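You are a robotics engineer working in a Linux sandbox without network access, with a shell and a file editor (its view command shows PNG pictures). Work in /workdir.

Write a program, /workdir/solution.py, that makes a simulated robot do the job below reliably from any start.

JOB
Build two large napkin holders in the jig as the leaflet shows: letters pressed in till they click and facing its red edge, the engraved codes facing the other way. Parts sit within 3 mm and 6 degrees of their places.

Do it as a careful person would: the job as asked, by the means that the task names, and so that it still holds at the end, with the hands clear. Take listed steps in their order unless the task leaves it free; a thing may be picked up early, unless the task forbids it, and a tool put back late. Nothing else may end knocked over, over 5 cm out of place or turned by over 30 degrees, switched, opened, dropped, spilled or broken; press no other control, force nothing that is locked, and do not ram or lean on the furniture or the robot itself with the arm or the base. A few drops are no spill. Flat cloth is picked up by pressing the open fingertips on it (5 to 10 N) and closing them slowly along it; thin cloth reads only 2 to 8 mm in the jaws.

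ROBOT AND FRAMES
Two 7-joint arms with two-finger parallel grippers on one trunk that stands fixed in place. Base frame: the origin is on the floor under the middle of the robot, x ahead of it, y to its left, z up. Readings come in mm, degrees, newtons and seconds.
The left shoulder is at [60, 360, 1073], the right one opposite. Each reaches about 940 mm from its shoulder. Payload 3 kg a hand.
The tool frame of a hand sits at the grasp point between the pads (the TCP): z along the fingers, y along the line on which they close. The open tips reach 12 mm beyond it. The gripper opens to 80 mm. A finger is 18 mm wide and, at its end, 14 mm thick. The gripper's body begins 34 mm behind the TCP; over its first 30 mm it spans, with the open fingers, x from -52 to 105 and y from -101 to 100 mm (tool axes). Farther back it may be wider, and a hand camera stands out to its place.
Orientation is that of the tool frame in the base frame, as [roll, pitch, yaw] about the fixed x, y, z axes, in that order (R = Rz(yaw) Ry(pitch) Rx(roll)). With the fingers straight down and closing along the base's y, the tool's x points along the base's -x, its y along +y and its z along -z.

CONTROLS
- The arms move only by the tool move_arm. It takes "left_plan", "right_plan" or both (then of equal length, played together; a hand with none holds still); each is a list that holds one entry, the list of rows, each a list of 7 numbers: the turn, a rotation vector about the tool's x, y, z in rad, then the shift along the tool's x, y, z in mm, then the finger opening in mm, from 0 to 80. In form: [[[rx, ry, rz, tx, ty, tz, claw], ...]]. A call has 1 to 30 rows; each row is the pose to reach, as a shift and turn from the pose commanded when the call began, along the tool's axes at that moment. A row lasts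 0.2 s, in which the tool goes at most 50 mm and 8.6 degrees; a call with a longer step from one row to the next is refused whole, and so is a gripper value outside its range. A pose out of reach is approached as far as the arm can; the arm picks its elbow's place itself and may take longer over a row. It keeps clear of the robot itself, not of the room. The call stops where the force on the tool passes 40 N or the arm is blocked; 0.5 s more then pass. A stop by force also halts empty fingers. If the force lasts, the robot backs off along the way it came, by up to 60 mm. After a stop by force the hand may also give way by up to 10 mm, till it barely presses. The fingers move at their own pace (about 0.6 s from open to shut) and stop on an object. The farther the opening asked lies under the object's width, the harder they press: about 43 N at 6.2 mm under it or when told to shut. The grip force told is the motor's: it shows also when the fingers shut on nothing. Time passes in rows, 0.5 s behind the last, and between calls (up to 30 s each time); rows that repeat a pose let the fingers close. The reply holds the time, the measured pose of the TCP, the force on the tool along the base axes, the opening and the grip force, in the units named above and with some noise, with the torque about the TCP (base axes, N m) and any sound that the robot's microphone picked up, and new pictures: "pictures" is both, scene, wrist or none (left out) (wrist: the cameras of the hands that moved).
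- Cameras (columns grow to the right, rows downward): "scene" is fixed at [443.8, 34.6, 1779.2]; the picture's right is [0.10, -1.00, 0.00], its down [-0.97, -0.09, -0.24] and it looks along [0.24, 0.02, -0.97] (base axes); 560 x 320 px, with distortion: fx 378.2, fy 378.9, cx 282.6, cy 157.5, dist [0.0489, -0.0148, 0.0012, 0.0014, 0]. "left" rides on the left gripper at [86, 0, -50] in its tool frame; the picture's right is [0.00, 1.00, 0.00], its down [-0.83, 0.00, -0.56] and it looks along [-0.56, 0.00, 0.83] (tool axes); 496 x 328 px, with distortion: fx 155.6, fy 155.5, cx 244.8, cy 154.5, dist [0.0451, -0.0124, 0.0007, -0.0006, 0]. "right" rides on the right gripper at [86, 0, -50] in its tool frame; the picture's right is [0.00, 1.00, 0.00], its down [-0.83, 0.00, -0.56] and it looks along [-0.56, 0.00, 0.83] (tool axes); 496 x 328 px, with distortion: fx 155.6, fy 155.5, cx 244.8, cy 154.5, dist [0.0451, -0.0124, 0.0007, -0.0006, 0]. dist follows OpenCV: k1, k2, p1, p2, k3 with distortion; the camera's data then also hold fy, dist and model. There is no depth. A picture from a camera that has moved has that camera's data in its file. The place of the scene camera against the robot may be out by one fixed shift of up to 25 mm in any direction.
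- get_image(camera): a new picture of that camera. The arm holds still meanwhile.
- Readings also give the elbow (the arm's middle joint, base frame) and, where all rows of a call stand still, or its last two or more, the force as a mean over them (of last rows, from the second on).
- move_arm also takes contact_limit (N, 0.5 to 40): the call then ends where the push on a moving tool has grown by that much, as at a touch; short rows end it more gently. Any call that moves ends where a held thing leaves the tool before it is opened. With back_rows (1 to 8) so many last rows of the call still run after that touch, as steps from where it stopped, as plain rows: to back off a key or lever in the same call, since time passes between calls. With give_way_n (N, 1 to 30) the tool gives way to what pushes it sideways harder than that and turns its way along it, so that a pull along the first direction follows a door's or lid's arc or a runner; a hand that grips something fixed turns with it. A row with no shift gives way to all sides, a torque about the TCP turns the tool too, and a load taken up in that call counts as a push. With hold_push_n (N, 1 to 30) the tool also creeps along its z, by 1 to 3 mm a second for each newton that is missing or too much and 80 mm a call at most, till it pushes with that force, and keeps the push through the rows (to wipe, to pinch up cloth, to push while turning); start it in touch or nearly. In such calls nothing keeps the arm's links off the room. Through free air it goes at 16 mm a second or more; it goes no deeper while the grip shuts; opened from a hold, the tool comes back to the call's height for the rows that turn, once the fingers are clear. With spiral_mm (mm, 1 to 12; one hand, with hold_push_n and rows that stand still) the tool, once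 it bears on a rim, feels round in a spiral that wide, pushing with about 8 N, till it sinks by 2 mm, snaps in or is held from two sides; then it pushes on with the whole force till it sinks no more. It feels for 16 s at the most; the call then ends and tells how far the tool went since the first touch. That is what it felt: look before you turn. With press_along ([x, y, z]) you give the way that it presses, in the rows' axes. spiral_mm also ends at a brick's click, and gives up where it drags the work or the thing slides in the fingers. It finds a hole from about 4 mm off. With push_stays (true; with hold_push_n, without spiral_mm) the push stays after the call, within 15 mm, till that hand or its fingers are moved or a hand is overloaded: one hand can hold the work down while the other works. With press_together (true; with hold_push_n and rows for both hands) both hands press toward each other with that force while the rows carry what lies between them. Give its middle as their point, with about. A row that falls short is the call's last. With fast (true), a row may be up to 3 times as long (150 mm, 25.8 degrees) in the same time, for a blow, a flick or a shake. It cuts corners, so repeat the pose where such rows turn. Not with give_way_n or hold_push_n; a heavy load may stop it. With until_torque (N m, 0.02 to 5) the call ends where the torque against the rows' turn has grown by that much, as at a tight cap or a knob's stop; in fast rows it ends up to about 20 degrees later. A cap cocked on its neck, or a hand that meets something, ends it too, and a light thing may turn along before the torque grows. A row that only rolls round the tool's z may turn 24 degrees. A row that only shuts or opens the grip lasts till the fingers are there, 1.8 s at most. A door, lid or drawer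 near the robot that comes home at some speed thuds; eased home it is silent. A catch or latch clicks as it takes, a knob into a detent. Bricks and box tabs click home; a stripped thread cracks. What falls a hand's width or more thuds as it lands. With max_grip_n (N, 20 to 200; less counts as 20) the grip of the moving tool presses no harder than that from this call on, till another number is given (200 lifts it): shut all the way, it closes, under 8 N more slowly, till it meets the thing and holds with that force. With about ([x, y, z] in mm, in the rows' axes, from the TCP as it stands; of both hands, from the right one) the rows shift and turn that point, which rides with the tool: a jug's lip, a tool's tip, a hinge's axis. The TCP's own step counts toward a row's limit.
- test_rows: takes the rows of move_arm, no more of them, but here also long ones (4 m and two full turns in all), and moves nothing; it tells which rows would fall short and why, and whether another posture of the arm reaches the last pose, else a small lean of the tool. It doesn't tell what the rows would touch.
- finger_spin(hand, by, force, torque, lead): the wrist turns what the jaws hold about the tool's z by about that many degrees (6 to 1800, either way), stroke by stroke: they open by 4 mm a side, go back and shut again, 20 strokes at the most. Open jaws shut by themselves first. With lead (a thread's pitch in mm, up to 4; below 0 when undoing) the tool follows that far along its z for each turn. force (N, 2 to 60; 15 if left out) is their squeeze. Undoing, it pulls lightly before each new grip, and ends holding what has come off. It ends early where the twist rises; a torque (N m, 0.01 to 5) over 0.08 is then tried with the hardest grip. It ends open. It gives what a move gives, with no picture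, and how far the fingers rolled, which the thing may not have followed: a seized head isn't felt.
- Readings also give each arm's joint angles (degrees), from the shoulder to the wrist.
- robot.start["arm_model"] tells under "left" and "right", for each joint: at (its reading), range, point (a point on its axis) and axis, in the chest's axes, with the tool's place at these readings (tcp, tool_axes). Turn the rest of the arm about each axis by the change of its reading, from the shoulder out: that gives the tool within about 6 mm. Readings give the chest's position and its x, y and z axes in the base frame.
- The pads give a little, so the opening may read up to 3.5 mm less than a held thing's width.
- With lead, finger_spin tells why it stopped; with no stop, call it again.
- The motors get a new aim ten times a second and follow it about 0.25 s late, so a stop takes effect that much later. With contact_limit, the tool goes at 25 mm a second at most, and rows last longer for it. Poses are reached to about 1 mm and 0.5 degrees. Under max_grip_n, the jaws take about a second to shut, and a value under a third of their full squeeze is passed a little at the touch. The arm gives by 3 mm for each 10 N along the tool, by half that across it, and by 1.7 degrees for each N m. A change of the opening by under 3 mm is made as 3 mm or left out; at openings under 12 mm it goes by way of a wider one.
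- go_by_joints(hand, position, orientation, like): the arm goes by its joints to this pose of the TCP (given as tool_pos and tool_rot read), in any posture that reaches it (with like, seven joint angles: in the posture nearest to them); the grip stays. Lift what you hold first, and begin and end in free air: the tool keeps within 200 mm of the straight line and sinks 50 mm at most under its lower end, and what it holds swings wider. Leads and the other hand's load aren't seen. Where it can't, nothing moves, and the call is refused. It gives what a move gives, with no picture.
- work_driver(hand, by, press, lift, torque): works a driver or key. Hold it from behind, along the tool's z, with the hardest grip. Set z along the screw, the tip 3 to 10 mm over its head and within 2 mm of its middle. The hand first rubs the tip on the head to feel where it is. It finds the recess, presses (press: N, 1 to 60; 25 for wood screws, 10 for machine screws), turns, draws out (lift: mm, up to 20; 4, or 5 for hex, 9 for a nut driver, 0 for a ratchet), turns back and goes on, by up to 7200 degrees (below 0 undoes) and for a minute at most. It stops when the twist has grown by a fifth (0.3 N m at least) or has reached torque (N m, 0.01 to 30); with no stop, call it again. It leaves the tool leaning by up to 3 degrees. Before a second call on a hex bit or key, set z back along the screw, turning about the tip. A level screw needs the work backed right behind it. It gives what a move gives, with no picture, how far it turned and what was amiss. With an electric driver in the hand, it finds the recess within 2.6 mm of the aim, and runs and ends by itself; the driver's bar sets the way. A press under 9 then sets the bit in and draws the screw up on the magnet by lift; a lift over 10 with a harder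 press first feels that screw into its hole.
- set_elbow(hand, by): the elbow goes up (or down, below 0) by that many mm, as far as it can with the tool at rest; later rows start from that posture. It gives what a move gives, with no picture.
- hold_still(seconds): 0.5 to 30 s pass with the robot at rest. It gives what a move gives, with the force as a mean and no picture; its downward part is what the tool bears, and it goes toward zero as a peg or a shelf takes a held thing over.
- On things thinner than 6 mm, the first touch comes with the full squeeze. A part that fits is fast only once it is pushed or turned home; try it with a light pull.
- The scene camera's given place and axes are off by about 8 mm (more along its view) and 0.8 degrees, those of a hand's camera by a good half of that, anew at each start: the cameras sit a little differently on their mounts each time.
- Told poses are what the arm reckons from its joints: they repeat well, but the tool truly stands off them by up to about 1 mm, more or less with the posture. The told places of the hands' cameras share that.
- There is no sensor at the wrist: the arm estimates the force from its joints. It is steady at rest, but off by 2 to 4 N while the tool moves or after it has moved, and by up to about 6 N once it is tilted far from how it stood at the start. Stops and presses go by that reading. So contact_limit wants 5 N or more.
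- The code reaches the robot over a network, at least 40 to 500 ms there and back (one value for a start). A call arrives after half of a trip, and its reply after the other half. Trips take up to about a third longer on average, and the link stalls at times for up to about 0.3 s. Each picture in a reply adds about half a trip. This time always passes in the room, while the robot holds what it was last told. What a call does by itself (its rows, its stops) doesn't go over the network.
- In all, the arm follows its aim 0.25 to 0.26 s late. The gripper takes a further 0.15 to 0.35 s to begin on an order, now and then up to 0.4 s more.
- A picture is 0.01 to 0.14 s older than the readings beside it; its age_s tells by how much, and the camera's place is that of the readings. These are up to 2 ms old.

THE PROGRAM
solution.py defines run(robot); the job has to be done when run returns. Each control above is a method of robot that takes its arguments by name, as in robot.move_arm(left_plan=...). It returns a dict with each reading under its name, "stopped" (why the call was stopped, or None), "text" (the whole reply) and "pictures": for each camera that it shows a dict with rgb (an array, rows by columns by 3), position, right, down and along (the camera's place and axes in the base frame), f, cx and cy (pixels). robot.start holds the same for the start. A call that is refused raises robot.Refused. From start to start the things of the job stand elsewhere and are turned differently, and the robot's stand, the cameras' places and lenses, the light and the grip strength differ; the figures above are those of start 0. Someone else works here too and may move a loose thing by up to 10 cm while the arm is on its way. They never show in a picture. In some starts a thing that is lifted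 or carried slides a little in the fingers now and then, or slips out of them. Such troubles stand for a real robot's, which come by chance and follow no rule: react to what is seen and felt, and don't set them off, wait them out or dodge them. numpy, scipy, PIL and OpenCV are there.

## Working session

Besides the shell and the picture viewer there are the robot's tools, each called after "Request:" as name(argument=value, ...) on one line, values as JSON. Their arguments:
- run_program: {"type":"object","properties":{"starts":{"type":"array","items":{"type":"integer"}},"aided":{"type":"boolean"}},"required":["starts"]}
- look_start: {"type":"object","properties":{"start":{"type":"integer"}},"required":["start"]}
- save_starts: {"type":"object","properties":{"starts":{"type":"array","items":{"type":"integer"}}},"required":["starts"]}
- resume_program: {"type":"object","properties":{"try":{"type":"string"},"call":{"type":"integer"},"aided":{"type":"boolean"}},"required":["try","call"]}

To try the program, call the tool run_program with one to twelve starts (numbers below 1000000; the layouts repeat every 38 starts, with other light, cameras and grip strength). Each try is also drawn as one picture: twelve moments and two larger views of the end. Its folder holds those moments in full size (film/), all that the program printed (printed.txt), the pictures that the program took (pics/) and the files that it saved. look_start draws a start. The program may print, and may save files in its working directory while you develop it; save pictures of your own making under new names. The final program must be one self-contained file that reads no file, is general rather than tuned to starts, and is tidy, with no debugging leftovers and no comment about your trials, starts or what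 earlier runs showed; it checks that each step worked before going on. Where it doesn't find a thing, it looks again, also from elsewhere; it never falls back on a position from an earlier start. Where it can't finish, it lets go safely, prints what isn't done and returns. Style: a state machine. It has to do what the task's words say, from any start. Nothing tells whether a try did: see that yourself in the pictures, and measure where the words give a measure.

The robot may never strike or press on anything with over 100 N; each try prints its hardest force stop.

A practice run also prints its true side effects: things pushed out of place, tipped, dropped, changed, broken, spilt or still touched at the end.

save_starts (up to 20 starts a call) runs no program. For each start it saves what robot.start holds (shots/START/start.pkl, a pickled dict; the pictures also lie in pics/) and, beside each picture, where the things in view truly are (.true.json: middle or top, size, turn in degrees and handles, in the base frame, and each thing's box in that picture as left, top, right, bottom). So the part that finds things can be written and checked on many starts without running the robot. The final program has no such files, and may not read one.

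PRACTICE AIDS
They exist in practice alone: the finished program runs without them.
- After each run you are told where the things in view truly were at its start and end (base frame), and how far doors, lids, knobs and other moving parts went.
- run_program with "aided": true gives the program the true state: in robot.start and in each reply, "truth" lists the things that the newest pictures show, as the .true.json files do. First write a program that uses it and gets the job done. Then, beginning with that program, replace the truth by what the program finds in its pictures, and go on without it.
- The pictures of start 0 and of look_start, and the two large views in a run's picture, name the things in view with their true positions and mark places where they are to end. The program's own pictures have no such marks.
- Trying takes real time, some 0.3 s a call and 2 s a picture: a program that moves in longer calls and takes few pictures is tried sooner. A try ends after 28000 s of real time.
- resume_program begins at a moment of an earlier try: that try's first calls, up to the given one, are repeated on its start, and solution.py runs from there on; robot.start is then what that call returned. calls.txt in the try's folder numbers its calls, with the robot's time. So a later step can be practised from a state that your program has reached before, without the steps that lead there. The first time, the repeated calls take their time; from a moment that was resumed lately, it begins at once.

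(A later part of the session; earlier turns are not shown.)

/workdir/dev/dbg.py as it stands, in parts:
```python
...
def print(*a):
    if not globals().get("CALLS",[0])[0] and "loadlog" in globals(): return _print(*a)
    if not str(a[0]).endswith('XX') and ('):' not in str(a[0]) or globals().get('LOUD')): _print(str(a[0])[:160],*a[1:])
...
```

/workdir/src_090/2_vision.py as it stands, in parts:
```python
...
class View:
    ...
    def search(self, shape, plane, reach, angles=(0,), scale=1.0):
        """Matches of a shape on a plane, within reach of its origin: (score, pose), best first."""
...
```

```bash
cd /workdir && grep -v "joints\|drag\| plate \[\|hang\|before\|touch\|grip \[\|end \[" runs/094_start218/notes.txt | cut -c1-190 | awk '/left_N\+\+|FIND:left_N/{f=1} f' | head -150 | grep -n "" | sed -n '1,8p;45,150p'
```

```text
1:[729,105] == FIND:left_N 1413
2:[734,107] find left N [-0.09  0.28  0.38 -0.17 -0.08  0.01] 0.95 0
3:[734,107] == TAKE:left_N 1420
4:[742,107] seize left N 37.30 38.55
5:[743,107] == INSTALL:left_N 1438
6:[757,110] in hand [-0.45 -0.31 -0.19  0.01] 0.72 37.30
7:[773,111] push 2 5 7 11 13 16 18 w -5.00 click  bent 3.6
8:[784,111] == FIND:right_first_8 1523
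45:[1084,147] == TAKE:left_engraved_plate 2098
46:[1091,147] seize left engraved plate 5.20 5.50
47:[1097,147] == INSTALL:left_engraved_plate 2132
48:[1103,148] rear [-0.66  1.72 -1.01 -0.32  1.36 -0.19] 0.62
49:[1107,148] insert 0.00 0.00 [-0.19  5.71 -1.71  0.16  0.07  0.2 ] [-0.8 -0.6 11.6]
50:[1111,148] insert -1.60 0.00 [-1.38  5.81 -1.3   0.16  0.07  0.2 ] [-1.7 -0.5 10.7]
51:[1115,148] insert 1.60 0.00 [ 1.7   5.7  -1.44  0.16  0.07  0.3 ] [-2.2  0.5 11.5]
52:[1119,148] insert 0.00 -1.30 [ 0.65 -2.48  1.03  0.    0.05  0.2 ] [ 0.   0.6 -3.6]
53:[1125,148] insert 0.00 1.30 [ 0.4   5.62 -2.6   0.08  0.01  0.2 ] [-3.  -0.9 10.5]
54:[1130,148] insert -1.60 -1.30 [-2.06  5.61  0.11  0.16  0.07  0.2 ] [-2.4 -0.7 10.8]
55:[1137,148] insert -1.60 1.30 [-1.71  5.9  -2.09  0.16  0.07  0.3 ] [-0.4 -0.1  9.8]
56:[1141,148] insert 1.60 -1.30 [ 1.66 -2.68  1.5   0.08  0.11  0.2 ] [-1.5 -1.2 -2.7]
57:[1145,148] insert 1.60 1.30 [ 1.49  5.5  -2.43  0.16  0.07  0.3 ] [-2.6  0.2 10. ]
58:[1145,148] FAILED INSTALL left engraved plate its tabs did not find their slots
59:[1145,148] == RECOVER:left_engraved_plate 2260
60:[1147,148] == INSTALL:left_engraved_plate+ 2262
61:[1150,149] rear [-0.45  2.42  0.2   0.64  1.09 -0.34] 0.70
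62:[1154,149] insert 0.00 0.00 [ 0.41 -2.6   0.2  -0.16  0.14  0.4 ] [-3.2 -1.7 -3.5]
63:[1158,149] insert -1.60 0.00 [-1.33  2.75 -0.07  0.08  0.11  0.  ] [-0.9 -2.9  4.5]
64:[1170,150] stands left engraved plate 1.58 3.46 -0.61 0.93
65:[1170,150] == FIND:right_engraved_plate 2312
66:[1176,151] foot [-0.01  0.03  0.31 -0.05 -0.04  0.08] [ 0.4   0.1   0.4  -0.32 -0.21  0.35] 1.00
67:[1181,153] == TAKE:right_engraved_plate 2332
68:[1188,153] seize right engraved plate 5.20 5.50
69:[1194,153] == INSTALL:right_engraved_plate 2365
70:[1200,154] rear [ 0.81 -0.12 -1.86 -0.85 -0.02 -0.32] 0.63
71:[1206,154] insert 0.00 0.00 [-0.09  1.12 -0.48 -0.08 -0.04  0.1 ] [ 1.3 -0.9  3.8]
72:[1218,155] stands right engraved plate -4.21 5.08 0.42 0.82
73:[1218,155] == INSPECT 2420
74:[1224,156] stands left drilled plate 3.40 3.00 6.57 0.98
75:[1224,156] stands left engraved plate 2.32 4.17 -0.38 0.95
76:[1238,157] stands left drilled plate 2.93 3.83 -0.15 0.84
77:[1244,158] stands right drilled plate -1.39 0.88 0.07 0.82
78:[1244,158] stands right engraved plate -5.51 5.63 0.60 0.76
79:[1244,158] == FINISH 2473
```

```bash
cd /workdir && cat src/5_plates.py
```

```text
# ---------------------------------------------------------------- the plates

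BASE = shift(0, SHOULDER, -THICKNESS / 2)       # the line on which a plate stands


def above_foot(points, _):
    return points[:, 1] > SHOULDER + 4


def between_pads(held):
    """The nearest pose in the hand at which a plate lies flat between the pads."""
    side = np.sign(held[1, 2])
    pose = aligned(held, 2, np.array([0, side, 0]))
    pose[1, 3] = side * THICKNESS / 2
    return pose


class Plate(Part):
    """A plate, whose face is the side that ends toward the red edge. Its slots are at `slot_v`.

    From the block on the helper's side, the helper lifts it by a tab and hands it to the arm."""

    def __init__(self, kit, name, shape, slot_v):
        self.block, self.slot_v = kit.other.place(315, 22.5, 51.3), slot_v
        super().__init__(kit, name, shape, self.block, kit.foot)

    @property
    def seat(self):
        return levelled(self.kit.foot.pose) @ shift(0, self.slot_v - THICKNESS / 2, -SHOULDER) @ UPRIGHT

    def stands(self, view):
        """Whether the view from above shows the plate in its slots. If so, its pose is noted."""
        view = view.balanced()
        fits = [Fit(self.shape, [view], self.leaning(self.seat, lean), (1.5, 0.7, 1, 3, 3, 1.5), 6, above_foot, ()) for lean in (-4, 0, 4)]
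        fit = max(fits, key=lambda fit: fit.share)
        u, v, w = apply(inv(self.seat) @ fit.pose, (0, PLATE_TOP, 0)) - (0, PLATE_TOP, 0)
        note('stands', self.name, u, v, w, fit.share)
        if fit.share < 0.5 or abs(u) > 8 or not -10 < v < 11:
            return False
        self.pose = self.leaning(self.seat, np.degrees(w / (PLATE_TOP - SHOULDER)))
        return True

    def lean(self, pose):
        """How far the plate's top leans toward the red edge."""
        return to_vector(inv(self.seat) @ pose)[0]

    def leaning(self, pose, degrees):
        return pose @ BASE @ turn('x', degrees - self.lean(pose)) @ inv(BASE)

    def by_top(self, depth, outward=48.0):
        """The arm's pose with its fingers astride the plate's top."""
        return shift(self.out * outward, PLATE_TOP - depth, -THICKNESS / 2) @ inv(UPRIGHT) @ self.arm.hand(90, 0, 35)

    def find(self):
        self.arm.park()
        self.accept(self.sight(self.helper, 140, tilt=25), 0.45)

    def take(self):
        giver, upper = self.helper, levelled(self.pose @ self.upside)
        tab = apply(self.upside, (-self.out * SLOT_U, 0, 0))[0]

        def pose_at(tilt, clear=-0.8):
            return by_corner(upper @ shift(tab, SHOULDER - clear, -9) @ giver.hand(0, tilt), 1)

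        tilt = giver.least_tilt(pose_at)
        if not self.face_down:
            self.await_plate(False)
        giver.grip(TAB_WIDTH + 11)
        giver.travel(pose_at(tilt, 7), 880)
        giver.settle(pose_at(tilt, 4), 0.6)
        giver.lean(pose_at(tilt))
        giver.seize(self, upper @ self.upside, TAB_WIDTH)
        giver.move(raised(giver.aim, 20))

    def turning_place(self):
        return self.kit.other.place(120, -75, 165)

    def meeting(self, backward):
        """The plate's pose as it changes hands. One that lay face down is then backward, and stands on a corner."""
        if backward:
            place = shift(600, -self.out * 40, self.kit.jig[2, 3] + 200) @ AHEAD @ turn('z', self.out * 15)
            return place @ UPRIGHT @ turn('z', -self.out * 45) @ self.shape.flip
        return self.kit.place(45, -55, 145) @ UPRIGHT

    def await_plate(self, backward):
        arm, ready = self.arm, self.meeting(backward) @ self.by_top(12) @ shift(0, 0, -110)
        if gap(arm.aim, ready)[0] > 1:
            arm.grip(30)
            if backward:
                arm.repose(ready[:3, 3] + (0, arm.sign * 160, 0), ready, WRIST_ROUND)
            arm.travel(ready)

    def measure_hold(self, holder, viewer):
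        fit = self.fit(viewer.look(), holder.pose @ holder.held)
        note('held', desc(inv(holder.pose @ holder.held) @ fit.pose), fit.share, fit.holes)
        holder.held = inv(holder.pose) @ fit.pose

    def hand_over(self):
        arm, giver = self.arm, self.helper
        self.measure_hold(giver, giver)
        backward = giver.held[2, 2] > 0
        if not giver.turned_up:
            giver.rise(890)
            giver.swing(self.turning_place(), up=True)
        self.await_plate(backward)
        offer = self.meeting(backward) @ inv(giver.held)
        giver.move(at_height(offer, 885), offer)
        self.measure_hold(giver, giver)
        plate = giver.pose @ giver.held
        arm.move(plate @ self.by_top(12) @ shift(0, 0, -30))
        arm.move(plate @ self.by_top(12), step=15)
        arm.seize(self, plate, THICKNESS)
        giver.release(40, Status.HELD)
        giver.move(giver.aim @ shift(0, 0, -70))
        self.measure_hold(arm, giver)
        arm.held = between_pads(arm.held)
        if backward:
            giver.move(shift(-30, giver.sign * 160) @ giver.aim)
            self.turn_round(250)

    def turn_round(self, height):
        """Turns the face of the held plate toward the robot, at that height over the rack."""
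        arm = self.arm
        arm.by_steps([self.kit.place(300, -130, height) @ arm.hand(180 + 90 * way, 0, -35 * way) for way in (1, 0, -1)], WRIST_LEANING)
        arm.move(self.hover(height - 82, self.out * 170))

    def tipped(self, tilt):
        """The plate in its slots, with its top tipped toward the robot."""
        tabs = shift(0, TAB_END, -THICKNESS / 2)
        return self.seat @ tabs @ turn('x', tilt) @ inv(tabs)

    def hover(self, height, across=0.0, behind=0.0, tilt=None):
        """The arm's pose with the held plate that high over its slots, tipped as far as the arm's reach asks for."""
        def pose_at(t):
            return self.seat @ shift(across, height, -behind) @ inv(self.seat) @ self.tipped(t) @ inv(self.arm.held)

        return pose_at(self.arm.least_tilt(pose_at, 0, LONGEST_STRETCH - 3) if tilt is None else tilt)

    def install(self):
        arm = self.arm
        if self.helper.load is self:
            self.hand_over()
        self.line_up()
        for across, behind in (1.6, 1.3) * AROUND[:21 if self.failures else 9]:
            seat = self.hover(0, across, behind)
            arm.move(raised(seat, 15))
            arm.settle(raised(seat, 13), 0.5, apply(arm.held, (0, TAB_END, 0)))
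            height = (arm.lean(raised(seat, 3.5), 2.5) - seat)[2, 3]
            if height < 7.2:
                height = (arm.lean(raised(seat, -3), 2.5) - seat)[2, 3]
            note('insert', across, behind, desc(inv(self.seat) @ arm.pose @ arm.held), arm.force)
            if -2.2 < height < 3.5 + abs(self.lean(seat @ arm.held)) / 4:
                break
        else:
            raise Failed('its tabs did not find their slots')
        arm.lean(raised(seat, height))
        arm.release(14, Status.LOST)
        arm.move(self.in_reach(self.hover(height, across, behind, 0)), step=3)
        arm.move(arm.aim @ shift(0, 0, -50))
        if not self.stands(self.kit.overhead()):
            raise Failed('it does not stand in its slots')
        self.status = Status.FITTED

    def in_reach(self, pose):
        """The pose, with the fingers tipped away from the robot as far as the arm's reach asks for."""
        def pose_at(tilt):
            return placed(turn('y', -tilt) @ pose, pose[:3, 3])

        return pose_at(self.arm.least_tilt(pose_at, 0, LONGEST_STRETCH - 3))

    def straighten(self):
        """Sets the standing plate upright between the nearly shut fingers."""
        arm = self.arm
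        astride = self.in_reach(self.leaning(self.pose, 0) @ self.by_top(0, 58))
        arm.grip(30)
        arm.travel(astride @ shift(0, 0, -40), 930)
        arm.settle(astride, 0.5)
        for opening in (20, 13, 8.5, 8.5, 30):
            arm.grip(opening)
        arm.move(astride @ shift(0, 0, -50))

    def recheck(self):
        if gap(self.pose, self.seat)[0] < 160 and self.stands(self.kit.overhead()):
            self.status = Status.FITTED

    def homes(self):
        return [self.block, self.block @ self.shape.flip]

    def sites(self):
        return ([(self.site(u, TAB_END + 3, 0), TAB_WIDTH, 0) for u in (-SLOT_U, SLOT_U)]
                + [(self.site(u, v), THICKNESS, 2) for u, v in ((-48, 46), (0, 46), (48, 46), (-65, 5), (65, 5), (0, -38))])

    def entries(self, grasp):
        """The arm can take the plate to its slots, and the helper can hand it over if it holds it as it would at the block."""
        if grasp.arm is self.arm:
            return [(self.tipped(tilt), tilt / 2) for tilt in (0, 4, 8)]
        tool = inv(grasp.held)
        if tool[0, 3] * self.out < 0 and tool[1, 3] < SHOULDER and tool[1, 0] > 0.85 and tool[1, 2] > -0.3:
            return [(raised(self.turning_place(), -25) @ self.helper.hand() @ grasp.held, 10 * (tool[2, 2] > 0))]
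        return []


class DrilledPlate(Plate):
    """The front plate. While a character is pressed in, the helper backs it at the v of `backstop`."""

    def __init__(self, kit):
        super().__init__(kit, 'drilled plate', DRILLED, -SLOT_V)
        self.backstop, self.backed = THICKNESS / 2 - SLOT_V + 0.5, False

    def fit(self, view, guess):
        near = shift(0, 0, -THICKNESS * (view.facing(DRILLED, guess) < 0))
        return Fit(DRILLED, [view], view.match_holes(DRILLED.holes, guess @ near, 15, FREE) @ inv(near), FREE, 2.5)

    def line_up(self):
        """Brings the plate over its slots, where the helper sees it together with the foot."""
        arm, foot = self.arm, self.kit.foot.pose
        arm.move(self.hover(70))
        view = self.kit.watch()
        seen = Fit(FOOT, [view], view.search(FOOT, foot, 8)[0][1], (0.4, 0.4, 1, 5, 5, 3))
        arm.move(self.hover(16))
        fit = self.fit(self.helper.look(), arm.pose @ arm.held)
        note('plate', desc(inv(arm.pose @ arm.held) @ fit.pose), fit.share, fit.holes, 'foot', desc(inv(foot) @ seen.pose), seen.share)
        error = to_vector(inv(arm.pose @ arm.held) @ shift(*(foot - seen.pose)[:3, 3]) @ fit.pose)
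        arm.held = arm.held @ from_vector(error * (0, 0, 1, 1, 1, 0))

    def open_holes(self):
        return DRILLED.holes[[hole for c in self.kit.characters if c.status is not Status.FITTED for hole in c.glyph.holes]]

    def see(self, view, leans=(-2, 0.5, 3), behind=0.0):
        """The standing plate as this view of the arm's camera shows it, sought at these leans."""
        view, holes = view.balanced(), self.open_holes()
        height = 0.4 if len(holes) > 4 and not behind else 0.02
        spread = (1, 0.7, 1, 2, 2, 2) if len(holes) == len(DRILLED.holes) else (1, 0.5, 0.15, 1.5, height, 1.5)
        fits = []
        for lean in leans:
            guess = self.leaning(self.pose @ shift(0, 0, -behind), lean)
            guess = Fit(DRILLED, [view], guess, (1, 0.02, 0.02, 1, 0.02, 1), 10, above_foot, holes[:0]).pose
            fits.append(Fit(DRILLED, [view], guess, spread, 4, above_foot, holes))
        fit = max(fits, key=lambda fit: fit.share + fit.holes / 10)
        note('plate', to_vector(inv(self.kit.pocket @ shift(0, -SLOT_V - THICKNESS / 2, FOOT_THICKNESS - SHOULDER) @ UPRIGHT) @ fit.pose), fit.holes, fit.share)
        if fit.share < 0.3:
            self.status = Status.LOST
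            raise Failed('the plate is not seen in its slots')
        return fit.pose

    def backing(self):
        """The helper's pose with its open fingers astride the plate's inner top corner, the rear one against the plate."""
        pocket = self.kit.pocket
        u = apply(inv(pocket), self.pose[:3, 3])[0]
        corner = pocket @ shift(u - self.out * 67, self.backstop, FOOT_THICKNESS - SHOULDER + 46.5)
        return corner @ turn('xz', (42, -self.out * 67)) @ turn('xz', (180, 90)) @ shift(0, self.out * 4.9, -12)

    def way_in(self):
        """The helper's poses from where it stands by up to the plate."""
        backing = self.backing()
        return shift(0, self.out * 120, 90) @ backing, shift(0, self.out * 25, 45) @ backing, backing @ shift(0, 0, -20)

    def stand_by(self):
        helper, standby = self.helper, self.way_in()[0]
        if gap(helper.aim, standby)[0] > 20:
            park((self.arm, helper))
            helper.grip(28)
            helper.repose(helper.staging, standby, WRIST_INWARD)
            helper.move(at_height(standby, 980), standby)

    def back(self):
        """Sets the helper's fingers astride the plate, so that it stands upright and can be pushed on."""
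        helper, self.backed = self.helper, True
        first, before = len(self.open_holes()) == len(DRILLED.holes), self.lean(self.pose)
        helper.move(*self.way_in()[1:])
        helper.move(self.backing(), step=5)
        helper.grip(13)
        for _ in range(2):
            self.pose = self.see(self.arm.look(), (-1, 1.5))
            lean = self.lean(self.pose)
            if not first and -1.2 < lean < max(1.3, before + 0.7):
                break
            self.backstop += 1.65 * np.clip(lean - 0.3, -2, 2.5) if abs(lean) > 0.7 else -1.0
            helper.move(self.backing(), step=1)
            if lean > 0.7:
                break

    def free(self):
        if self.backed:
            self.helper.grip(28)
            self.helper.move(*self.way_in()[::-1])
            self.backed = False


class EngravedPlate(Plate):
    """The rear plate. It waits upright in a rack, with its code toward the robot."""

    def __init__(self, kit):
        super().__init__(kit, 'engraved plate', ENGRAVED, SLOT_V)
        self.home = self.pose = kit.place(315, -110.5 - THICKNESS / 2, 56) @ UPRIGHT @ ENGRAVED.flip
        self.needs, self.racked = kit.front, True

    def homes(self):
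        return [self.home] if self.racked else super().homes()

    def fit(self, view, guess):
        return Fit(SHADED, [view], guess, FREE, 10)

    def fit_in_rack(self):
        arm, views = self.arm, []
        for outward, tilt in ((25, 35), (-25, 25)):
            place = self.home @ ENGRAVED.flip @ inv(UPRIGHT) @ shift(self.out * outward, 0, 10)
            arm.travel(arm.over(place, 180, 0, tilt), 0 if views else TRAVEL_HEIGHT)
            views.append(arm.look())
        return Fit(SHADED, views, Fit(SHADED, views, self.home, FREE, 10).pose, FREE, 6)

    def find(self):
        park((self.arm, self.helper))
        self.kit.foot.measure_seat()
        if not self.racked:
            return super().find()
        self.accept(self.fit_in_rack(), 0.4)

    def take(self):
        """Lifts the plate out of its rack and turns its code away."""
        if not self.racked:
            return super().take()
        arm, grasp = self.arm, self.pose @ self.by_top(8)
        arm.grip(30)
        arm.rise(980)
        arm.repose(raised(grasp, 140)[:3, 3], grasp, WRIST_ROUND)
        arm.move(grasp @ shift(0, 0, -40))
        arm.settle(grasp, 0.5)
        arm.seize(self, self.pose, THICKNESS)
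        arm.held = inv(self.by_top(8))
        arm.move(raised(arm.aim, 30), step=10)
        arm.move(raised(arm.aim, 35))
        self.turn_round(212)

    def line_up(self):
        """Shows the plate to the helper over the one in front, to see whether it has slid, and lowers it behind that."""
        arm = self.arm
        if apply(inv(self.seat), arm.aim[:3, 3])[2] > 30:
            arm.move(self.hover(130, 0, -75))
        arm.move(self.hover(130))
        view = self.kit.watch(175, 88, 0)
        fit = max((Fit(SHADED, [view], arm.pose @ arm.held @ turn('z', roll), (0.5, 0.5, 5, 5, 5, 1), 10) for roll in (0, -7, 7)), key=lambda fit: fit.share)
        error = to_vector(inv(arm.pose @ arm.held) @ fit.pose) * (0, 0, 1, 1, 1, 0)
        note('rear', desc(inv(arm.pose @ arm.held) @ fit.pose), fit.share)
        if fit.share > 0.5 and (np.abs(error[2:5]) > (1.8, 2, 3)).any():
            arm.held = arm.held @ from_vector(error)

    def recheck(self):
        """Unless the plate has dropped back into its rack, it has to wait on the block from now on."""
        super().recheck()
        if self.status is Status.LOST and self.racked:
            fit = self.fit_in_rack()
            note('rack', desc(inv(self.home) @ fit.pose), fit.share)
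            if fit.share > 0.4 and gap(self.home, fit.pose)[0] < 20:
                self.pose, self.status = fit.pose, Status.WAITING
            else:
                self.racked = False

    def signs(self, pose, views):
        """The code shows as a rough patch."""
        patch = apply(pose, [[(u, v, -THICKNESS) for u in range(-24, 25, 3)] for v in range(-30, 16, 3)])
        lights = [view.sample(view.light, patch) for view in views if view.facing(self.shape, pose) < -0.3]
        return sum(np.median(np.abs(np.diff(light))) / (light.mean() + 0.01) - 0.04 for light in lights)
```

```bash
cd /workdir && grep -n "SHOULDER\b.*=\|TAB_END.*=\|FENCE_HEIGHT.*=\|SLOT_U.*=\|FOOT_THICKNESS.*=\|FENCES =" -A1 src/1_geometry.py | head -30; python3 - <<'EOF'
import glob,re
for f in sorted(glob.glob('/workdir/runs/0[89][0-9]_start*/notes.txt')):
    cur=None;out=[];rear=''
    for l in open(f):
        if '== ' in l:
            if len(out)>1: print(f.split('/')[3],cur,rear,' '.join(out))
            out=[];rear=''; cur=l.split('== ')[1].split()[0][8:]
        if '] rear ' in l or ('] plate [' in l and 'foot' in l): rear=' '.join('%.1f'%float(x) for x in re.search(r'\[([^\]]*)\]',l[l.index(']')+1:]).group(1).split()[2:5])+' |'
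        m=re.search(r'insert (\S+) (\S+) \[([^\]]*)\] \[([^\]]*)\]',l)
        if m: out.append('(%.1f,%.1f):%.1f'%(float(m[1]),float(m[2]),float(m[3].split()[4]) if False else float(m[3].split()[1])))
EOF
```

```text
99:FOOT_THICKNESS, FOOT_WIDTH = 9.0, 58.0
100:SLOT_U, SLOT_V, TAB_WIDTH = 42.0, 22.3, 27.0
101:PLATE_TOP, SHOULDER, TAB_END = 55.9, -47.4, -55.9
102:POCKET_U, FENCE_HEIGHT = 95.0, 5.0
103-
--
168:    box(a * SLOT_U, b * SLOT_V, 27.2, 5.6)[::-1] for a in (-1, 1) for b in (-1, 1)], 2.5, thickness=FOOT_THICKNESS)
169:FENCES = Shape([fence for a in (-1, 1) for b in (-1, 1) for fence in (
170-    box(a * 63.6, b * 33.5, 23.4, 6.4), box(a * 79.7, b * 24.5, 6.2, 24.6))], 2.5, bright_walls=True)
081_start17 right_engraved_plate -1.8 -0.9 1.0 | (0.0,0.0):5.6 (-1.6,0.0):4.8 (1.6,0.0):5.4 (0.0,-1.3):5.3 (0.0,1.3):10.0 (-1.6,-1.3):3.6 (-1.6,1.3):7.5 (1.6,-1.3):5.4 (1.6,1.3):10.2
081_start17 right_engraved_plate+ -1.9 -1.1 0.2 | (0.0,0.0):5.0 (-1.6,0.0):3.5 (1.6,0.0):5.3 (0.0,-1.3):4.8 (0.0,1.3):10.2 (-1.6,-1.3):3.8 (-1.6,1.3):7.4 (1.6,-1.3):5.2 (1.6,1.3):10.2 (-3.2,0.0):10.5 (3.2,0.0):10.4 (0.0,-2.6):10.5 (0.0,2.6):10.3 (-3.2,-1.3):10.4 (-3.2,1.3):10.2 (3.2,-1.3):10.5 (3.2,1.3):10.4 (-1.6,-2.6):10.6 (-1.6,2.6):10.0 (1.6,-2.6):10.5 (1.6,2.6):10.2
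081_start17 right_engraved_plate++ -2.0 -0.8 0.9 | (0.0,0.0):5.2 (-1.6,0.0):9.1 (1.6,0.0):10.0 (0.0,-1.3):4.9 (0.0,1.3):10.0 (-1.6,-1.3):4.6 (-1.6,1.3):9.9 (1.6,-1.3):3.8 (1.6,1.3):4.7 (-3.2,0.0):10.4 (3.2,0.0):10.1 (0.0,-2.6):10.2 (0.0,2.6):10.1 (-3.2,-1.3):10.2 (-3.2,1.3):10.1 (3.2,-1.3):10.1 (3.2,1.3):10.1 (-1.6,-2.6):10.4 (-1.6,2.6):10.0 (1.6,-2.6):10.5 (1.6,2.6):9.8
081_start22 left_engraved_plate -0.3 -0.0 0.2 | (0.0,0.0):-2.5 (-1.6,0.0):-2.1
081_start6 right_engraved_plate -0.9 -0.6 0.9 | (0.0,0.0):14.3 (-1.6,0.0):13.0 (1.6,0.0):12.8 (0.0,-1.3):12.3 (0.0,1.3):12.0 (-1.6,-1.3):11.0 (-1.6,1.3):11.1 (1.6,-1.3):11.3 (1.6,1.3):10.8
085_start17 left_engraved_plate -1.4 -0.9 0.8 | (0.0,0.0):12.1 (-1.6,0.0):12.1 (1.6,0.0):12.0 (0.0,-1.3):12.2 (0.0,1.3):12.3 (-1.6,-1.3):12.2 (-1.6,1.3):12.1 (1.6,-1.3):11.8 (1.6,1.3):11.8 (-3.2,0.0):11.9 (3.2,0.0):11.8 (0.0,-2.6):11.8 (0.0,2.6):11.7 (-3.2,-1.3):11.9 (-3.2,1.3):11.7 (3.2,-1.3):11.4 (3.2,1.3):11.4 (-1.6,-2.6):6.2 (-1.6,2.6):11.3 (1.6,-2.6):6.1 (1.6,2.6):5.5
085_start26 right_engraved_plate -1.5 0.2 0.9 | (0.0,0.0):13.8 (-1.6,0.0):13.1 (1.6,0.0):12.5 (0.0,-1.3):11.9 (0.0,1.3):11.3 (-1.6,-1.3):11.6 (-1.6,1.3):11.3 (1.6,-1.3):11.6 (1.6,1.3):11.3
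086_start36 left_engraved_plate -0.3 -0.3 0.4 | (0.0,0.0):8.4 (-1.6,0.0):-0.1
088_start81 right_engraved_plate -2.4 1.4 0.3 | (0.0,0.0):8.1 (-1.6,0.0):7.9 (1.6,0.0):8.0 (0.0,-1.3):8.1 (0.0,1.3):7.9 (-1.6,-1.3):7.7 (-1.6,1.3):8.0 (1.6,-1.3):7.8 (1.6,1.3):7.8
088_start81 right_engraved_plate+ -2.0 1.1 0.6 | (0.0,0.0):7.8 (-1.6,0.0):7.9 (1.6,0.0):7.9 (0.0,-1.3):7.6 (0.0,1.3):7.9 (-1.6,-1.3):7.8 (-1.6,1.3):7.9 (1.6,-1.3):7.8 (1.6,1.3):7.6 (-3.2,0.0):7.6 (3.2,0.0):7.6 (0.0,-2.6):7.7 (0.0,2.6):7.8 (-3.2,-1.3):7.6 (-3.2,1.3):7.4 (3.2,-1.3):7.5 (3.2,1.3):7.8 (-1.6,-2.6):7.5 (-1.6,2.6):7.6 (1.6,-2.6):-1.0
088_start95 left_engraved_plate -1.3 0.2 0.2 | (0.0,0.0):7.6 (-1.6,0.0):0.8
089_start119 right_engraved_plate -1.8 -0.3 0.0 | (0.0,0.0):8.9 (-1.6,0.0):9.0 (1.6,0.0):0.4
089_start126 left_engraved_plate 2.1 -0.0 -0.3 | (0.0,0.0):10.0 (-1.6,0.0):1.9
094_start218 left_engraved_plate -1.0 -0.3 1.4 | (0.0,0.0):5.7 (-1.6,0.0):5.8 (1.6,0.0):5.7 (0.0,-1.3):-2.5 (0.0,1.3):5.6 (-1.6,-1.3):5.6 (-1.6,1.3):5.9 (1.6,-1.3):-2.7 (1.6,1.3):5.5
094_start218 left_engraved_plate+ 0.2 0.6 1.1 | (0.0,0.0):-2.6 (-1.6,0.0):2.8
094_start219 left_engraved_plate -0.3 0.3 0.4 | (0.0,0.0):13.2 (-1.6,0.0):13.0 (1.6,0.0):12.9 (0.0,-1.3):12.9 (0.0,1.3):12.8 (-1.6,-1.3):12.8 (-1.6,1.3):12.8 (1.6,-1.3):12.7 (1.6,1.3):13.0
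094_start219 left_engraved_plate+ 0.2 0.2 1.6 | (0.0,0.0):9.7 (-1.6,0.0):9.6 (1.6,0.0):9.8 (0.0,-1.3):9.5 (0.0,1.3):9.5 (-1.6,-1.3):9.6 (-1.6,1.3):9.7 (1.6,-1.3):9.5 (1.6,1.3):9.7 (-3.2,0.0):9.7 (3.2,0.0):9.7 (0.0,-2.6):1.3
094_start223 left_engraved_plate -1.4 0.0 0.2 | (0.0,0.0):7.5 (-1.6,0.0):-0.9
```

View /workdir/runs/094_start218/film.png

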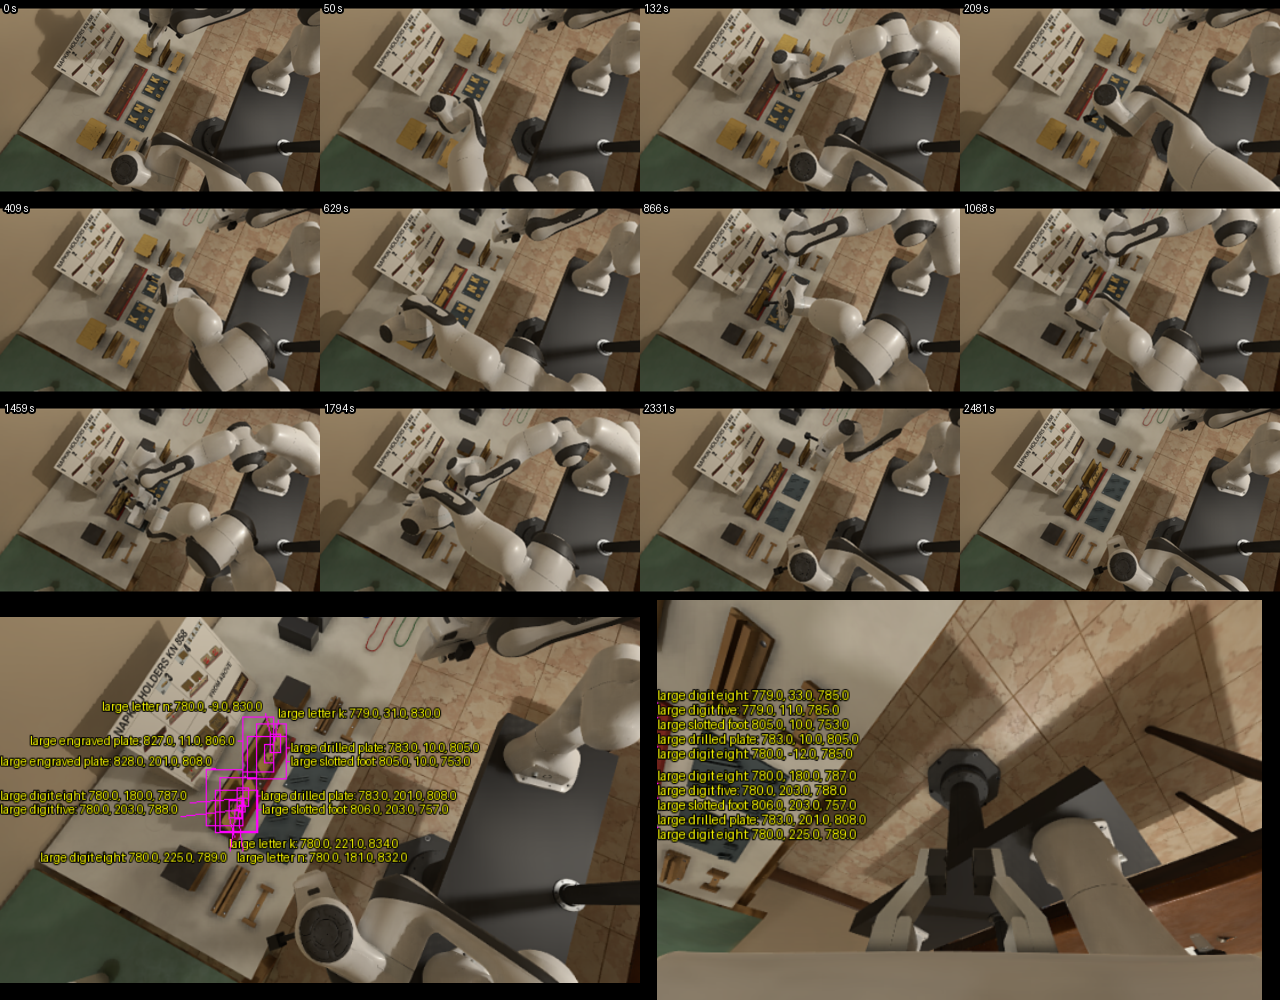

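```bash
cd /workdir && grep -n "FAILED\|move \|nudge\|examine" runs/094_start222/notes.txt | cut -c1-170 | head -120
```

```text
14:[111,29] examine left N [-7.81 11.7   0.6   0.17 -0.26  0.09] 1.11 3
17:[116,29] move left 38.60 2.07 2.07 [-0.  0. -0.] [ 0.  0. -0.] [ -61. -141.   12.    0.    0.    0.] False
26:[156,33] examine left N [ 0.3  -0.23  0.62  0.08  0.09  0.24] 1.11 3
29:[177,36] examine right N [-8.67 11.82  0.3   0.15 -0.29 -0.08] 1.03 3
32:[182,36] move right 52.40 0.04 0.04 [ 0. -0. 90.] [ 0.  0. 90.] [  77. -141.   12.    0.    0.   -0.] False
41:[223,40] examine right N [-0.18 -0.28  0.32  0.04 -0.2   0.16] 1.09 3
165:[537,83] FAILED INSTALL left last 8 it has slid in the fingers
178:[583,87] examine left last 8 [ 3.29 -4.12  2.16 14.24 -1.08 19.12] 1.08 3
181:[588,87] move left 20.21 2.43 2.53 [ 3. -8. 19.] [ 0.  6. -0.] [ -53. -198.   12.    0.    0.    0.] False
190:[628,91] examine left last 8 [-0.02  1.05  0.75  0.76 -0.44 -0.47] 1.11 3
318:[915,125] MOVE FAILED target [ 703.7  -191.02  795.25  179.83  -64.52    4.06] at [ 704.5 -190.   796.  -180.   -64.8    3.7] q [  22.7   39.8   -6.2  112.4 -161.4   
319:[915,125] FAILED INSTALL right 5 it slipped out of the right hand
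330:[966,132] examine right 5 [-71.45 155.94  -1.54  12.86 -18.24  53.89] 0.84 3
333:[971,132] nudge left [  0. -40.   0.] [-45.   0.   0.] 13.69
348:[1011,135] examine right 5 [-71.73 140.8    9.2  113.56  69.43 148.71] 0.00 2
350:[1042,142] examine right 5 [-71.55 155.93  -1.09  13.52 -22.32  53.87] 0.87 3
353:[1047,142] nudge left [  0. -36.   0.] [-45.   0.   0.] 11.68
368:[1087,145] examine right 5 [ -60.75  143.06   16.2   -86.82  -34.68 -113.57] 0.17 1
369:[1102,148] examine right 5 [-71.66 155.81  -1.26  12.7  -20.62  54.38] 0.91 6
372:[1107,148] nudge left [  6. -35.  10.] [-44.   8.   0.] 11.60
387:[1147,151] examine right 5 [ -77.94  144.57    0.78  160.28  -51.54 -101.6 ] 0.20 2
388:[1163,154] examine right 5 [-72.06 156.06  -1.42  13.   -20.32  55.52] 0.85 6
391:[1168,154] nudge left [  0. -44.   0.] [-40.  20.   0.] 17.68
406:[1210,157] examine right 5 [-73.9  147.75   8.65 -67.79 -63.9  -28.21] 0.02 3
408:[1241,164] examine right 5 [-71.6  156.58  -0.95  13.33 -22.47  57.11] 0.93 3
411:[1246,164] nudge left [  0. -36.   0.] [-45.  -3.   0.] 11.10
426:[1286,167] examine right 5 [-77.54 137.85  16.63  93.04 -51.94 -54.33] 0.16 1
427:[1304,170] examine right 5 [-71.45 156.59  -1.42  12.53 -19.92  57.68] 0.81 6
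430:[1309,170] nudge left [  0. -36.   0.] [-44.  11.   0.] 11.47
445:[1351,173] examine right 5 [ -72.43  141.56    7.   -143.28  -73.79 -135.51] 0.28 1
446:[1369,176] examine right 5 [-71.66 156.58  -1.37  12.51 -20.52  58.1 ] 0.87 6
449:[1374,176] nudge left [  0. -36.   0.] [-44.  -8.   0.] 14.91
464:[1417,179] examine right 5 [-63.02 146.12   9.44 133.8   34.35 158.98] 0.00 2
466:[1446,186] examine right 5 [-71.52 156.62  -1.16  13.47 -22.04  56.7 ] 0.94 3
469:[1451,186] nudge left [  0. -36.   0.] [-45.   5.   0.] 7.41
484:[1491,189] examine right 5 [-68.18 141.41   9.88  85.86 -36.86  30.65] 0.04 3
486:[1522,196] examine right 5 [-71.62 156.45  -1.19  13.15 -21.81  57.36] 0.96 3
489:[1527,196] nudge left [  0. -36.   0.] [-44.  -7.   0.] 10.35
504:[1567,199] examine right 5 [-68.07 148.48   0.41 104.07 -19.49  18.14] 0.15 2
505:[1586,202] examine right 5 [-71.67 156.73  -1.43  12.47 -21.76  58.3 ] 0.79 6
508:[1591,202] nudge left [  8. -43.  10.] [-37.  25.   0.] 16.17
523:[1634,205] examine right 5 [-78.52 146.5    0.86 145.89  41.7   29.62] 0.33 1
524:[1650,208] examine right 5 [-71.88 156.64  -1.33  12.29 -21.26  59.26] 0.80 6
527:[1655,208] nudge left [  8. -43.  10.] [-43. -12.   0.] 11.43
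542:[1696,211] examine right 5 [ -70.27  142.25    7.39 -106.23   48.38  175.47] 0.10 3
544:[1727,218] examine right 5 [-71.78 156.51  -1.2   12.83 -22.52  58.69] 0.95 3
547:[1732,218] nudge left [  8. -43.  10.] [-45.   6.   0.] 14.49
562:[1772,221] examine right 5 [-70.91 141.22  16.36  96.19  41.17 118.14] 0.14 1
564:[1804,228] examine right 5 [-71.89 156.53  -1.48  12.76 -22.04  58.94] 0.96 3
567:[1809,228] nudge left [  8. -47.  10.] [-45.   2.   0.] 12.23
582:[1849,231] examine right 5 [ -64.28  144.26   14.9    92.92  -39.79 -150.99] 0.02 2
584:[1880,238] examine right 5 [-72.24 156.31  -1.35  12.89 -21.89  59.83] 0.92 3
587:[1885,238] nudge left [  0. -36.   0.] [-45.   6.   0.] 0.09
602:[1925,241] examine right 5 [-72.08 156.66  -1.76  11.91 -17.35  61.05] 0.85 3
605:[1930,241] nudge left [  0. -36.   0.] [-44.   9.   0.] 6.45
620:[1972,244] examine right 5 [-73.74 142.44   7.31  94.24 -66.35 -15.53] 0.17 2
621:[1989,247] examine right 5 [-72.13 156.36  -1.5   12.3  -20.13  60.43] 0.87 6
624:[1994,247] nudge left [  0. -36.   0.] [-45.  -4.   0.] 8.75
639:[2034,250] examine right 5 [-72.41 141.21  12.02  65.94 -21.98 113.38] 0.00 2
641:[2065,257] examine right 5 [-72.01 156.51  -1.06  12.87 -22.65  59.1 ] 0.91 3
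644:[2070,257] nudge left [  8. -43.  10.] [-38.  24.   0.] 7.46
659:[2113,260] examine right 5 [-79.36 144.97   5.04 117.73  19.35  -8.49] 0.33 1
660:[2131,263] examine right 5 [-72.5  156.41  -1.47  12.36 -20.31  60.52] 0.87 6
663:[2136,263] nudge left [  0. -36.   0.] [-44.  11.   0.] -2.76
678:[2178,266] examine right 5 [-74.64 141.22   8.25  95.94 -61.01 -12.52] 0.05 3
680:[2209,273] examine right 5 [-72.4  156.26  -1.27  13.26 -21.69  59.6 ] 0.89 3
683:[2214,273] nudge left [  0. -36.   0.] [-45.  -0.   0.] 0.90
698:[2254,276] examine right 5 [-69.78 150.79   4.23  83.8  -22.58  22.65] 0.20 3
699:[2268,279] examine right 5 [-72.34 156.18  -1.41  12.08 -20.61  60.22] 0.77 6
702:[2273,279] nudge left [  8. -43.  10.] [-44. -11.   0.] 3.37
717:[2316,282] examine right 5 [-70.42 142.1    7.14  81.43 -54.9   14.35] 0.64 1
718:[2331,285] examine right 5 [-72.56 156.41  -1.64  12.09 -20.1   60.7 ] 0.85 6
```

```bash
cd /workdir && grep -n "FAILED\|move \|nudge\|stands\|insert\|foot " runs/094_start215/notes.txt | cut -c1-170 | head -80; for s in 212 213 214 216 217 219 220 221 223; do echo "# $s"; grep "FAILED" runs/094_start$s/notes.txt | cut -c1-150; done
```

```text
17:[116,29] move left 38.60 2.01 2.01 [ 0. -0. -0.] [-0. -0. -0.] [ -61. -141.   12.    0.    0.   -0.] False
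32:[181,36] move right 52.40 0.01 0.01 [-0. -0. 90.] [ 0. -0. 90.] [  77. -141.   12.    0.    0.   -0.] False
42:[226,40] == FIND:left_foot 379
44:[233,41] find left foot [-0.21  0.18 -0.28 -0.15  0.02  0.05] 1.00 0
45:[233,41] == TAKE:left_foot 394
46:[240,42] find left foot [-0.35 -0.05  0.09 -0.03 -0.    0.06] 1.00 0
47:[244,42] seize left foot 57.10 58.00
49:[245,42] MOVE FAILED target [623.99 275.21 800.85 176.81  19.97  88.98] at [623.6 275.2 800.9 176.6  20.   89.1] q [ -14.2   31.1   20.3  124.3   24.2   23.7 -109.3]
50:[245,42] FAILED TAKE left foot it slipped out of the left hand
51:[245,42] == RECOVER:left_foot 413
53:[250,42] == SEARCH:left_foot 421
55:[291,49] examine left foot [ -1.13 -37.53  -5.42  18.3    0.14  -0.09] 1.07 3
56:[291,49] == RESTOCK:left_foot 464
58:[296,49] move left 58.00 13.09 23.21 [ -8. -15.  89.] [ -8. -15.  89.] [-95.  -3.  18.  15.   0.   0.] True
61:[305,49] seize left foot 57.30 58.00
63:[309,50] == INSTALL:left_foot 504
67:[322,53] find left foot [ 0.05 -0.84  0.62 -0.09  0.17  0.08] 1.00 0
68:[322,53] == FIND:right_foot 527
70:[329,54] find right foot [ 0.12  0.93  0.12 -0.02  0.04  0.07] 0.95 0
71:[329,54] == TAKE:right_foot 541
72:[336,55] find right foot [-0.45  0.25 -0.   -0.03  0.06 -0.38] 1.00 0
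73:[340,55] seize right foot 57.00 58.00
74:[341,55] == INSTALL:right_foot 560
78:[353,58] find right foot [ 0.18 -0.16  0.85 -0.13  0.1   0.03] 1.00 0
92:[389,64] plate [ 0.02  0.93 -1.41 -0.25 -0.02  0.18] 0.44 10 foot [-1.36  1.33  0.07  0.19 -0.04 -0.12] 0.97
93:[394,64] insert 0.00 0.00 [ 0.37  0.14 -0.33  0.    0.15  0.13] [-1.  -1.5  5.6]
95:[406,65] stands left drilled plate -1.18 1.06 -0.19 0.90
109:[440,71] plate [-1.18  0.44  0.66 -0.38  0.25 -0.46] 0.48 10 foot [ 0.43 -0.67 -1.3   0.17 -0.13  0.2 ] 0.93
110:[444,71] insert 0.00 0.00 [-0.68  0.04 -0.11 -0.08  0.01 -0.2 ] [-2.8  0.9  5.1]
112:[456,72] stands right drilled plate -0.65 2.26 0.02 0.92
212:[669,99] MOVE FAILED target [790.45  74.97 828.91  12.7  -81.78 166.68] at [794.2  75.4 827.9  11.6 -81.9 167.6] q [  32.5   58.3   -6.6   90.6 -148.7   68.    -9.1]
213:[669,99] FAILED INSTALL left K it slipped out of the left hand
228:[741,109] nudge right [  0. -56.   0.] [-22.  12.   0.] 18.03
245:[817,119] nudge right [  0. -56.   0.] [-22.  12.   0.] 18.09
262:[893,129] nudge right [  0. -56.   0.] [-17.  19.   0.] 18.05
279:[971,139] nudge right [  0. -56.   0.] [-20.  15.   0.] 18.05
296:[1047,149] nudge right [  0. -56.   0.] [-41.  19.   0.] 17.32
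316:[1127,159] nudge right [  0. -56.   0.] [-44.  -9.   0.] 16.12
338:[1216,169] nudge right [  0. -56.   0.] [-25.   4.   0.] 15.55
355:[1292,179] nudge right [  0. -56.   0.] [-10.  -6.   0.] 15.78
371:[1375,189] move right 52.50 11.20 49.99 [ -7. -47.   9.] [20.  8. 46.] [-221. -228.    7.    9.  -22.   39.] False
383:[1421,193] move left 27.30 9.70 16.66 [ 15. -19.  38.] [ -0. -19.  -0.] [-141. -130.   14.    0.    0.   -0.] False
467:[1637,218] FAILED INSTALL right first 8 it has slid in the fingers
527:[1779,239] FAILED INSTALL right first 8 it has slid in the fingers
543:[1831,243] move right 27.70 1.03 1.03 [-0.  0. 61.] [ 0. -0. 90.] [ 105. -198.   12.    0.    0.   -0.] False
687:[2175,283] foot [-0.01  0.01 -0.38 -0.95  0.57 -0.08] [-0.11  0.18 -0.3  -0.9  -0.27  0.54] 1.00
697:[2208,286] insert 0.00 0.00 [0.05 1.37 6.86 8.01 0.04 0.49] [-2.3  1.9  8.4]
699:[2220,287] stands left engraved plate 1.31 -0.41 0.19 0.92
702:[2226,288] foot [-0.01  0.    0.61 -0.4  -0.03  0.16] [-0.14  0.1   0.65 -0.22 -0.2   1.01] 1.00
712:[2255,291] insert 0.00 0.00 [ 0.21  0.27  4.21  4.98 -0.16 -0.45] [-1.8 -1.9  4.1]
714:[2267,292] stands right engraved plate -0.77 0.39 0.51 0.94
717:[2273,293] stands left drilled plate 0.57 0.13 7.11 1.00
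718:[2273,293] stands left engraved plate -0.07 1.26 0.60 0.88
719:[2287,294] stands left drilled plate 0.83 0.26 3.96 0.96
721:[2293,295] stands right drilled plate -0.21 0.24 0.37 0.94
722:[2293,295] stands right engraved plate -1.24 2.42 0.83 0.90
# 212
# 213
# 214
[242,43] MOVE FAILED target [740.53  74.86 793.25 176.81  19.97  88.69] at [599.2 123.8 794.8 176.9  20.   88.9] q [ -4.3  34.8  25.8 123.8  14.6  16.
[242,43] FAILED INSTALL left foot it slipped out of the left hand
[548,84] MOVE FAILED target [ 736.92  100.28  793.97 -179.95  -65.08    3.27] at [ 737.2  100.4  794.2 -179.9  -65.     3.1] q [  27.2   47.4   -3.7  
[548,84] FAILED INSTALL left 5 it slipped out of the left hand
[617,91] MOVE FAILED target [603.02 159.78 783.47 179.74   8.76  14.62] at [721.3 155.9 797.8 170.3  23.3 123.6] q [ 23.1  42.8  -2.8 105.9  45.8   9.
[617,91] FAILED RESTOCK left 5 it slipped out of the left hand
[1054,142] FAILED INSTALL right first 8 it did not click
# 216
# 217
# 219
[196,37] MOVE FAILED target [664.94  26.79 775.62 180.     0.09 -90.11] at [665.   26.4 774.3 179.9  -0.1 -90.3] q [ 38.2  53.2  -7.   82.4   7.9  44.
[196,37] FAILED RESTOCK right N it slipped out of the right hand
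[539,83] MOVE FAILED target [ 755.78  176.93  788.59 -179.89  -61.91    2.73] at [754.7 175.4 788.2 179.7 -61.9   3.2] q [  21.9   47.3   -6.2   98.  
[539,83] FAILED INSTALL left last 8 it slipped out of the left hand
[651,94] MOVE FAILED target [609.2  159.16 781.01 179.97   7.31  -0.16] at [608.3 152.4 785.  179.5   7.   -0.2] q [  33.3   36.2  -13.1  112.5   17.1
[651,94] FAILED RESTOCK left last 8 it slipped out of the left hand
[1267,161] FAILED INSTALL left engraved plate its tabs did not find their slots
# 220
[308,52] MOVE FAILED target [797.22   7.29 837.22 156.06 -89.53  23.74] at [797.3   7.4 837.2 163.2 -89.6  16.6] q [  33.8   60.2   -2.3   79.5 -139. 
[308,52] FAILED INSTALL left drilled plate it slipped out of the right hand
[748,107] FAILED FIND left N it does not lie on its rails
# 221
[299,52] MOVE FAILED target [ 754.99  -46.36  773.97 -177.71   20.07  -89.28] at [ 754.5  -46.7  773.8 -177.9   20.3  -89.2] q [ 14.7  58.4   9.6  76.
[299,52] FAILED INSTALL right foot it slipped out of the right hand
# 223
[351,59] MOVE FAILED target [672.12 361.48 890.   180.     0.    -0.13] at [ 672.1  361.9  890.  -179.9   -0.1   -0.3] q [  13.1   25.   -13.9  113.5 
[351,59] FAILED INSTALL right drilled plate it slipped out of the left hand
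[484,76] MOVE FAILED target [ 672.45   14.1   875.26 -180.    -42.     66.77] at [671.8  13.7 875.2 179.9 -42.2  66.8] q [ 24.9  36.5   7.6 102.8  74.
[484,76] FAILED INSTALL left first 8 the right arm was stopped (stopped in row 5 (left hand): the held thing left the tool; the commanded pose is now 
[485,76] MOVE FAILED target [618.56 122.64 791.78 179.91 -61.24  -0.55] at [ 618.4  123.2  791.8 -179.6  -61.2   -1. ] q [  29.8   34.1   -2.8  123.1 
[485,76] FAILED RECOVER left first 8 it slipped out of the left hand
```

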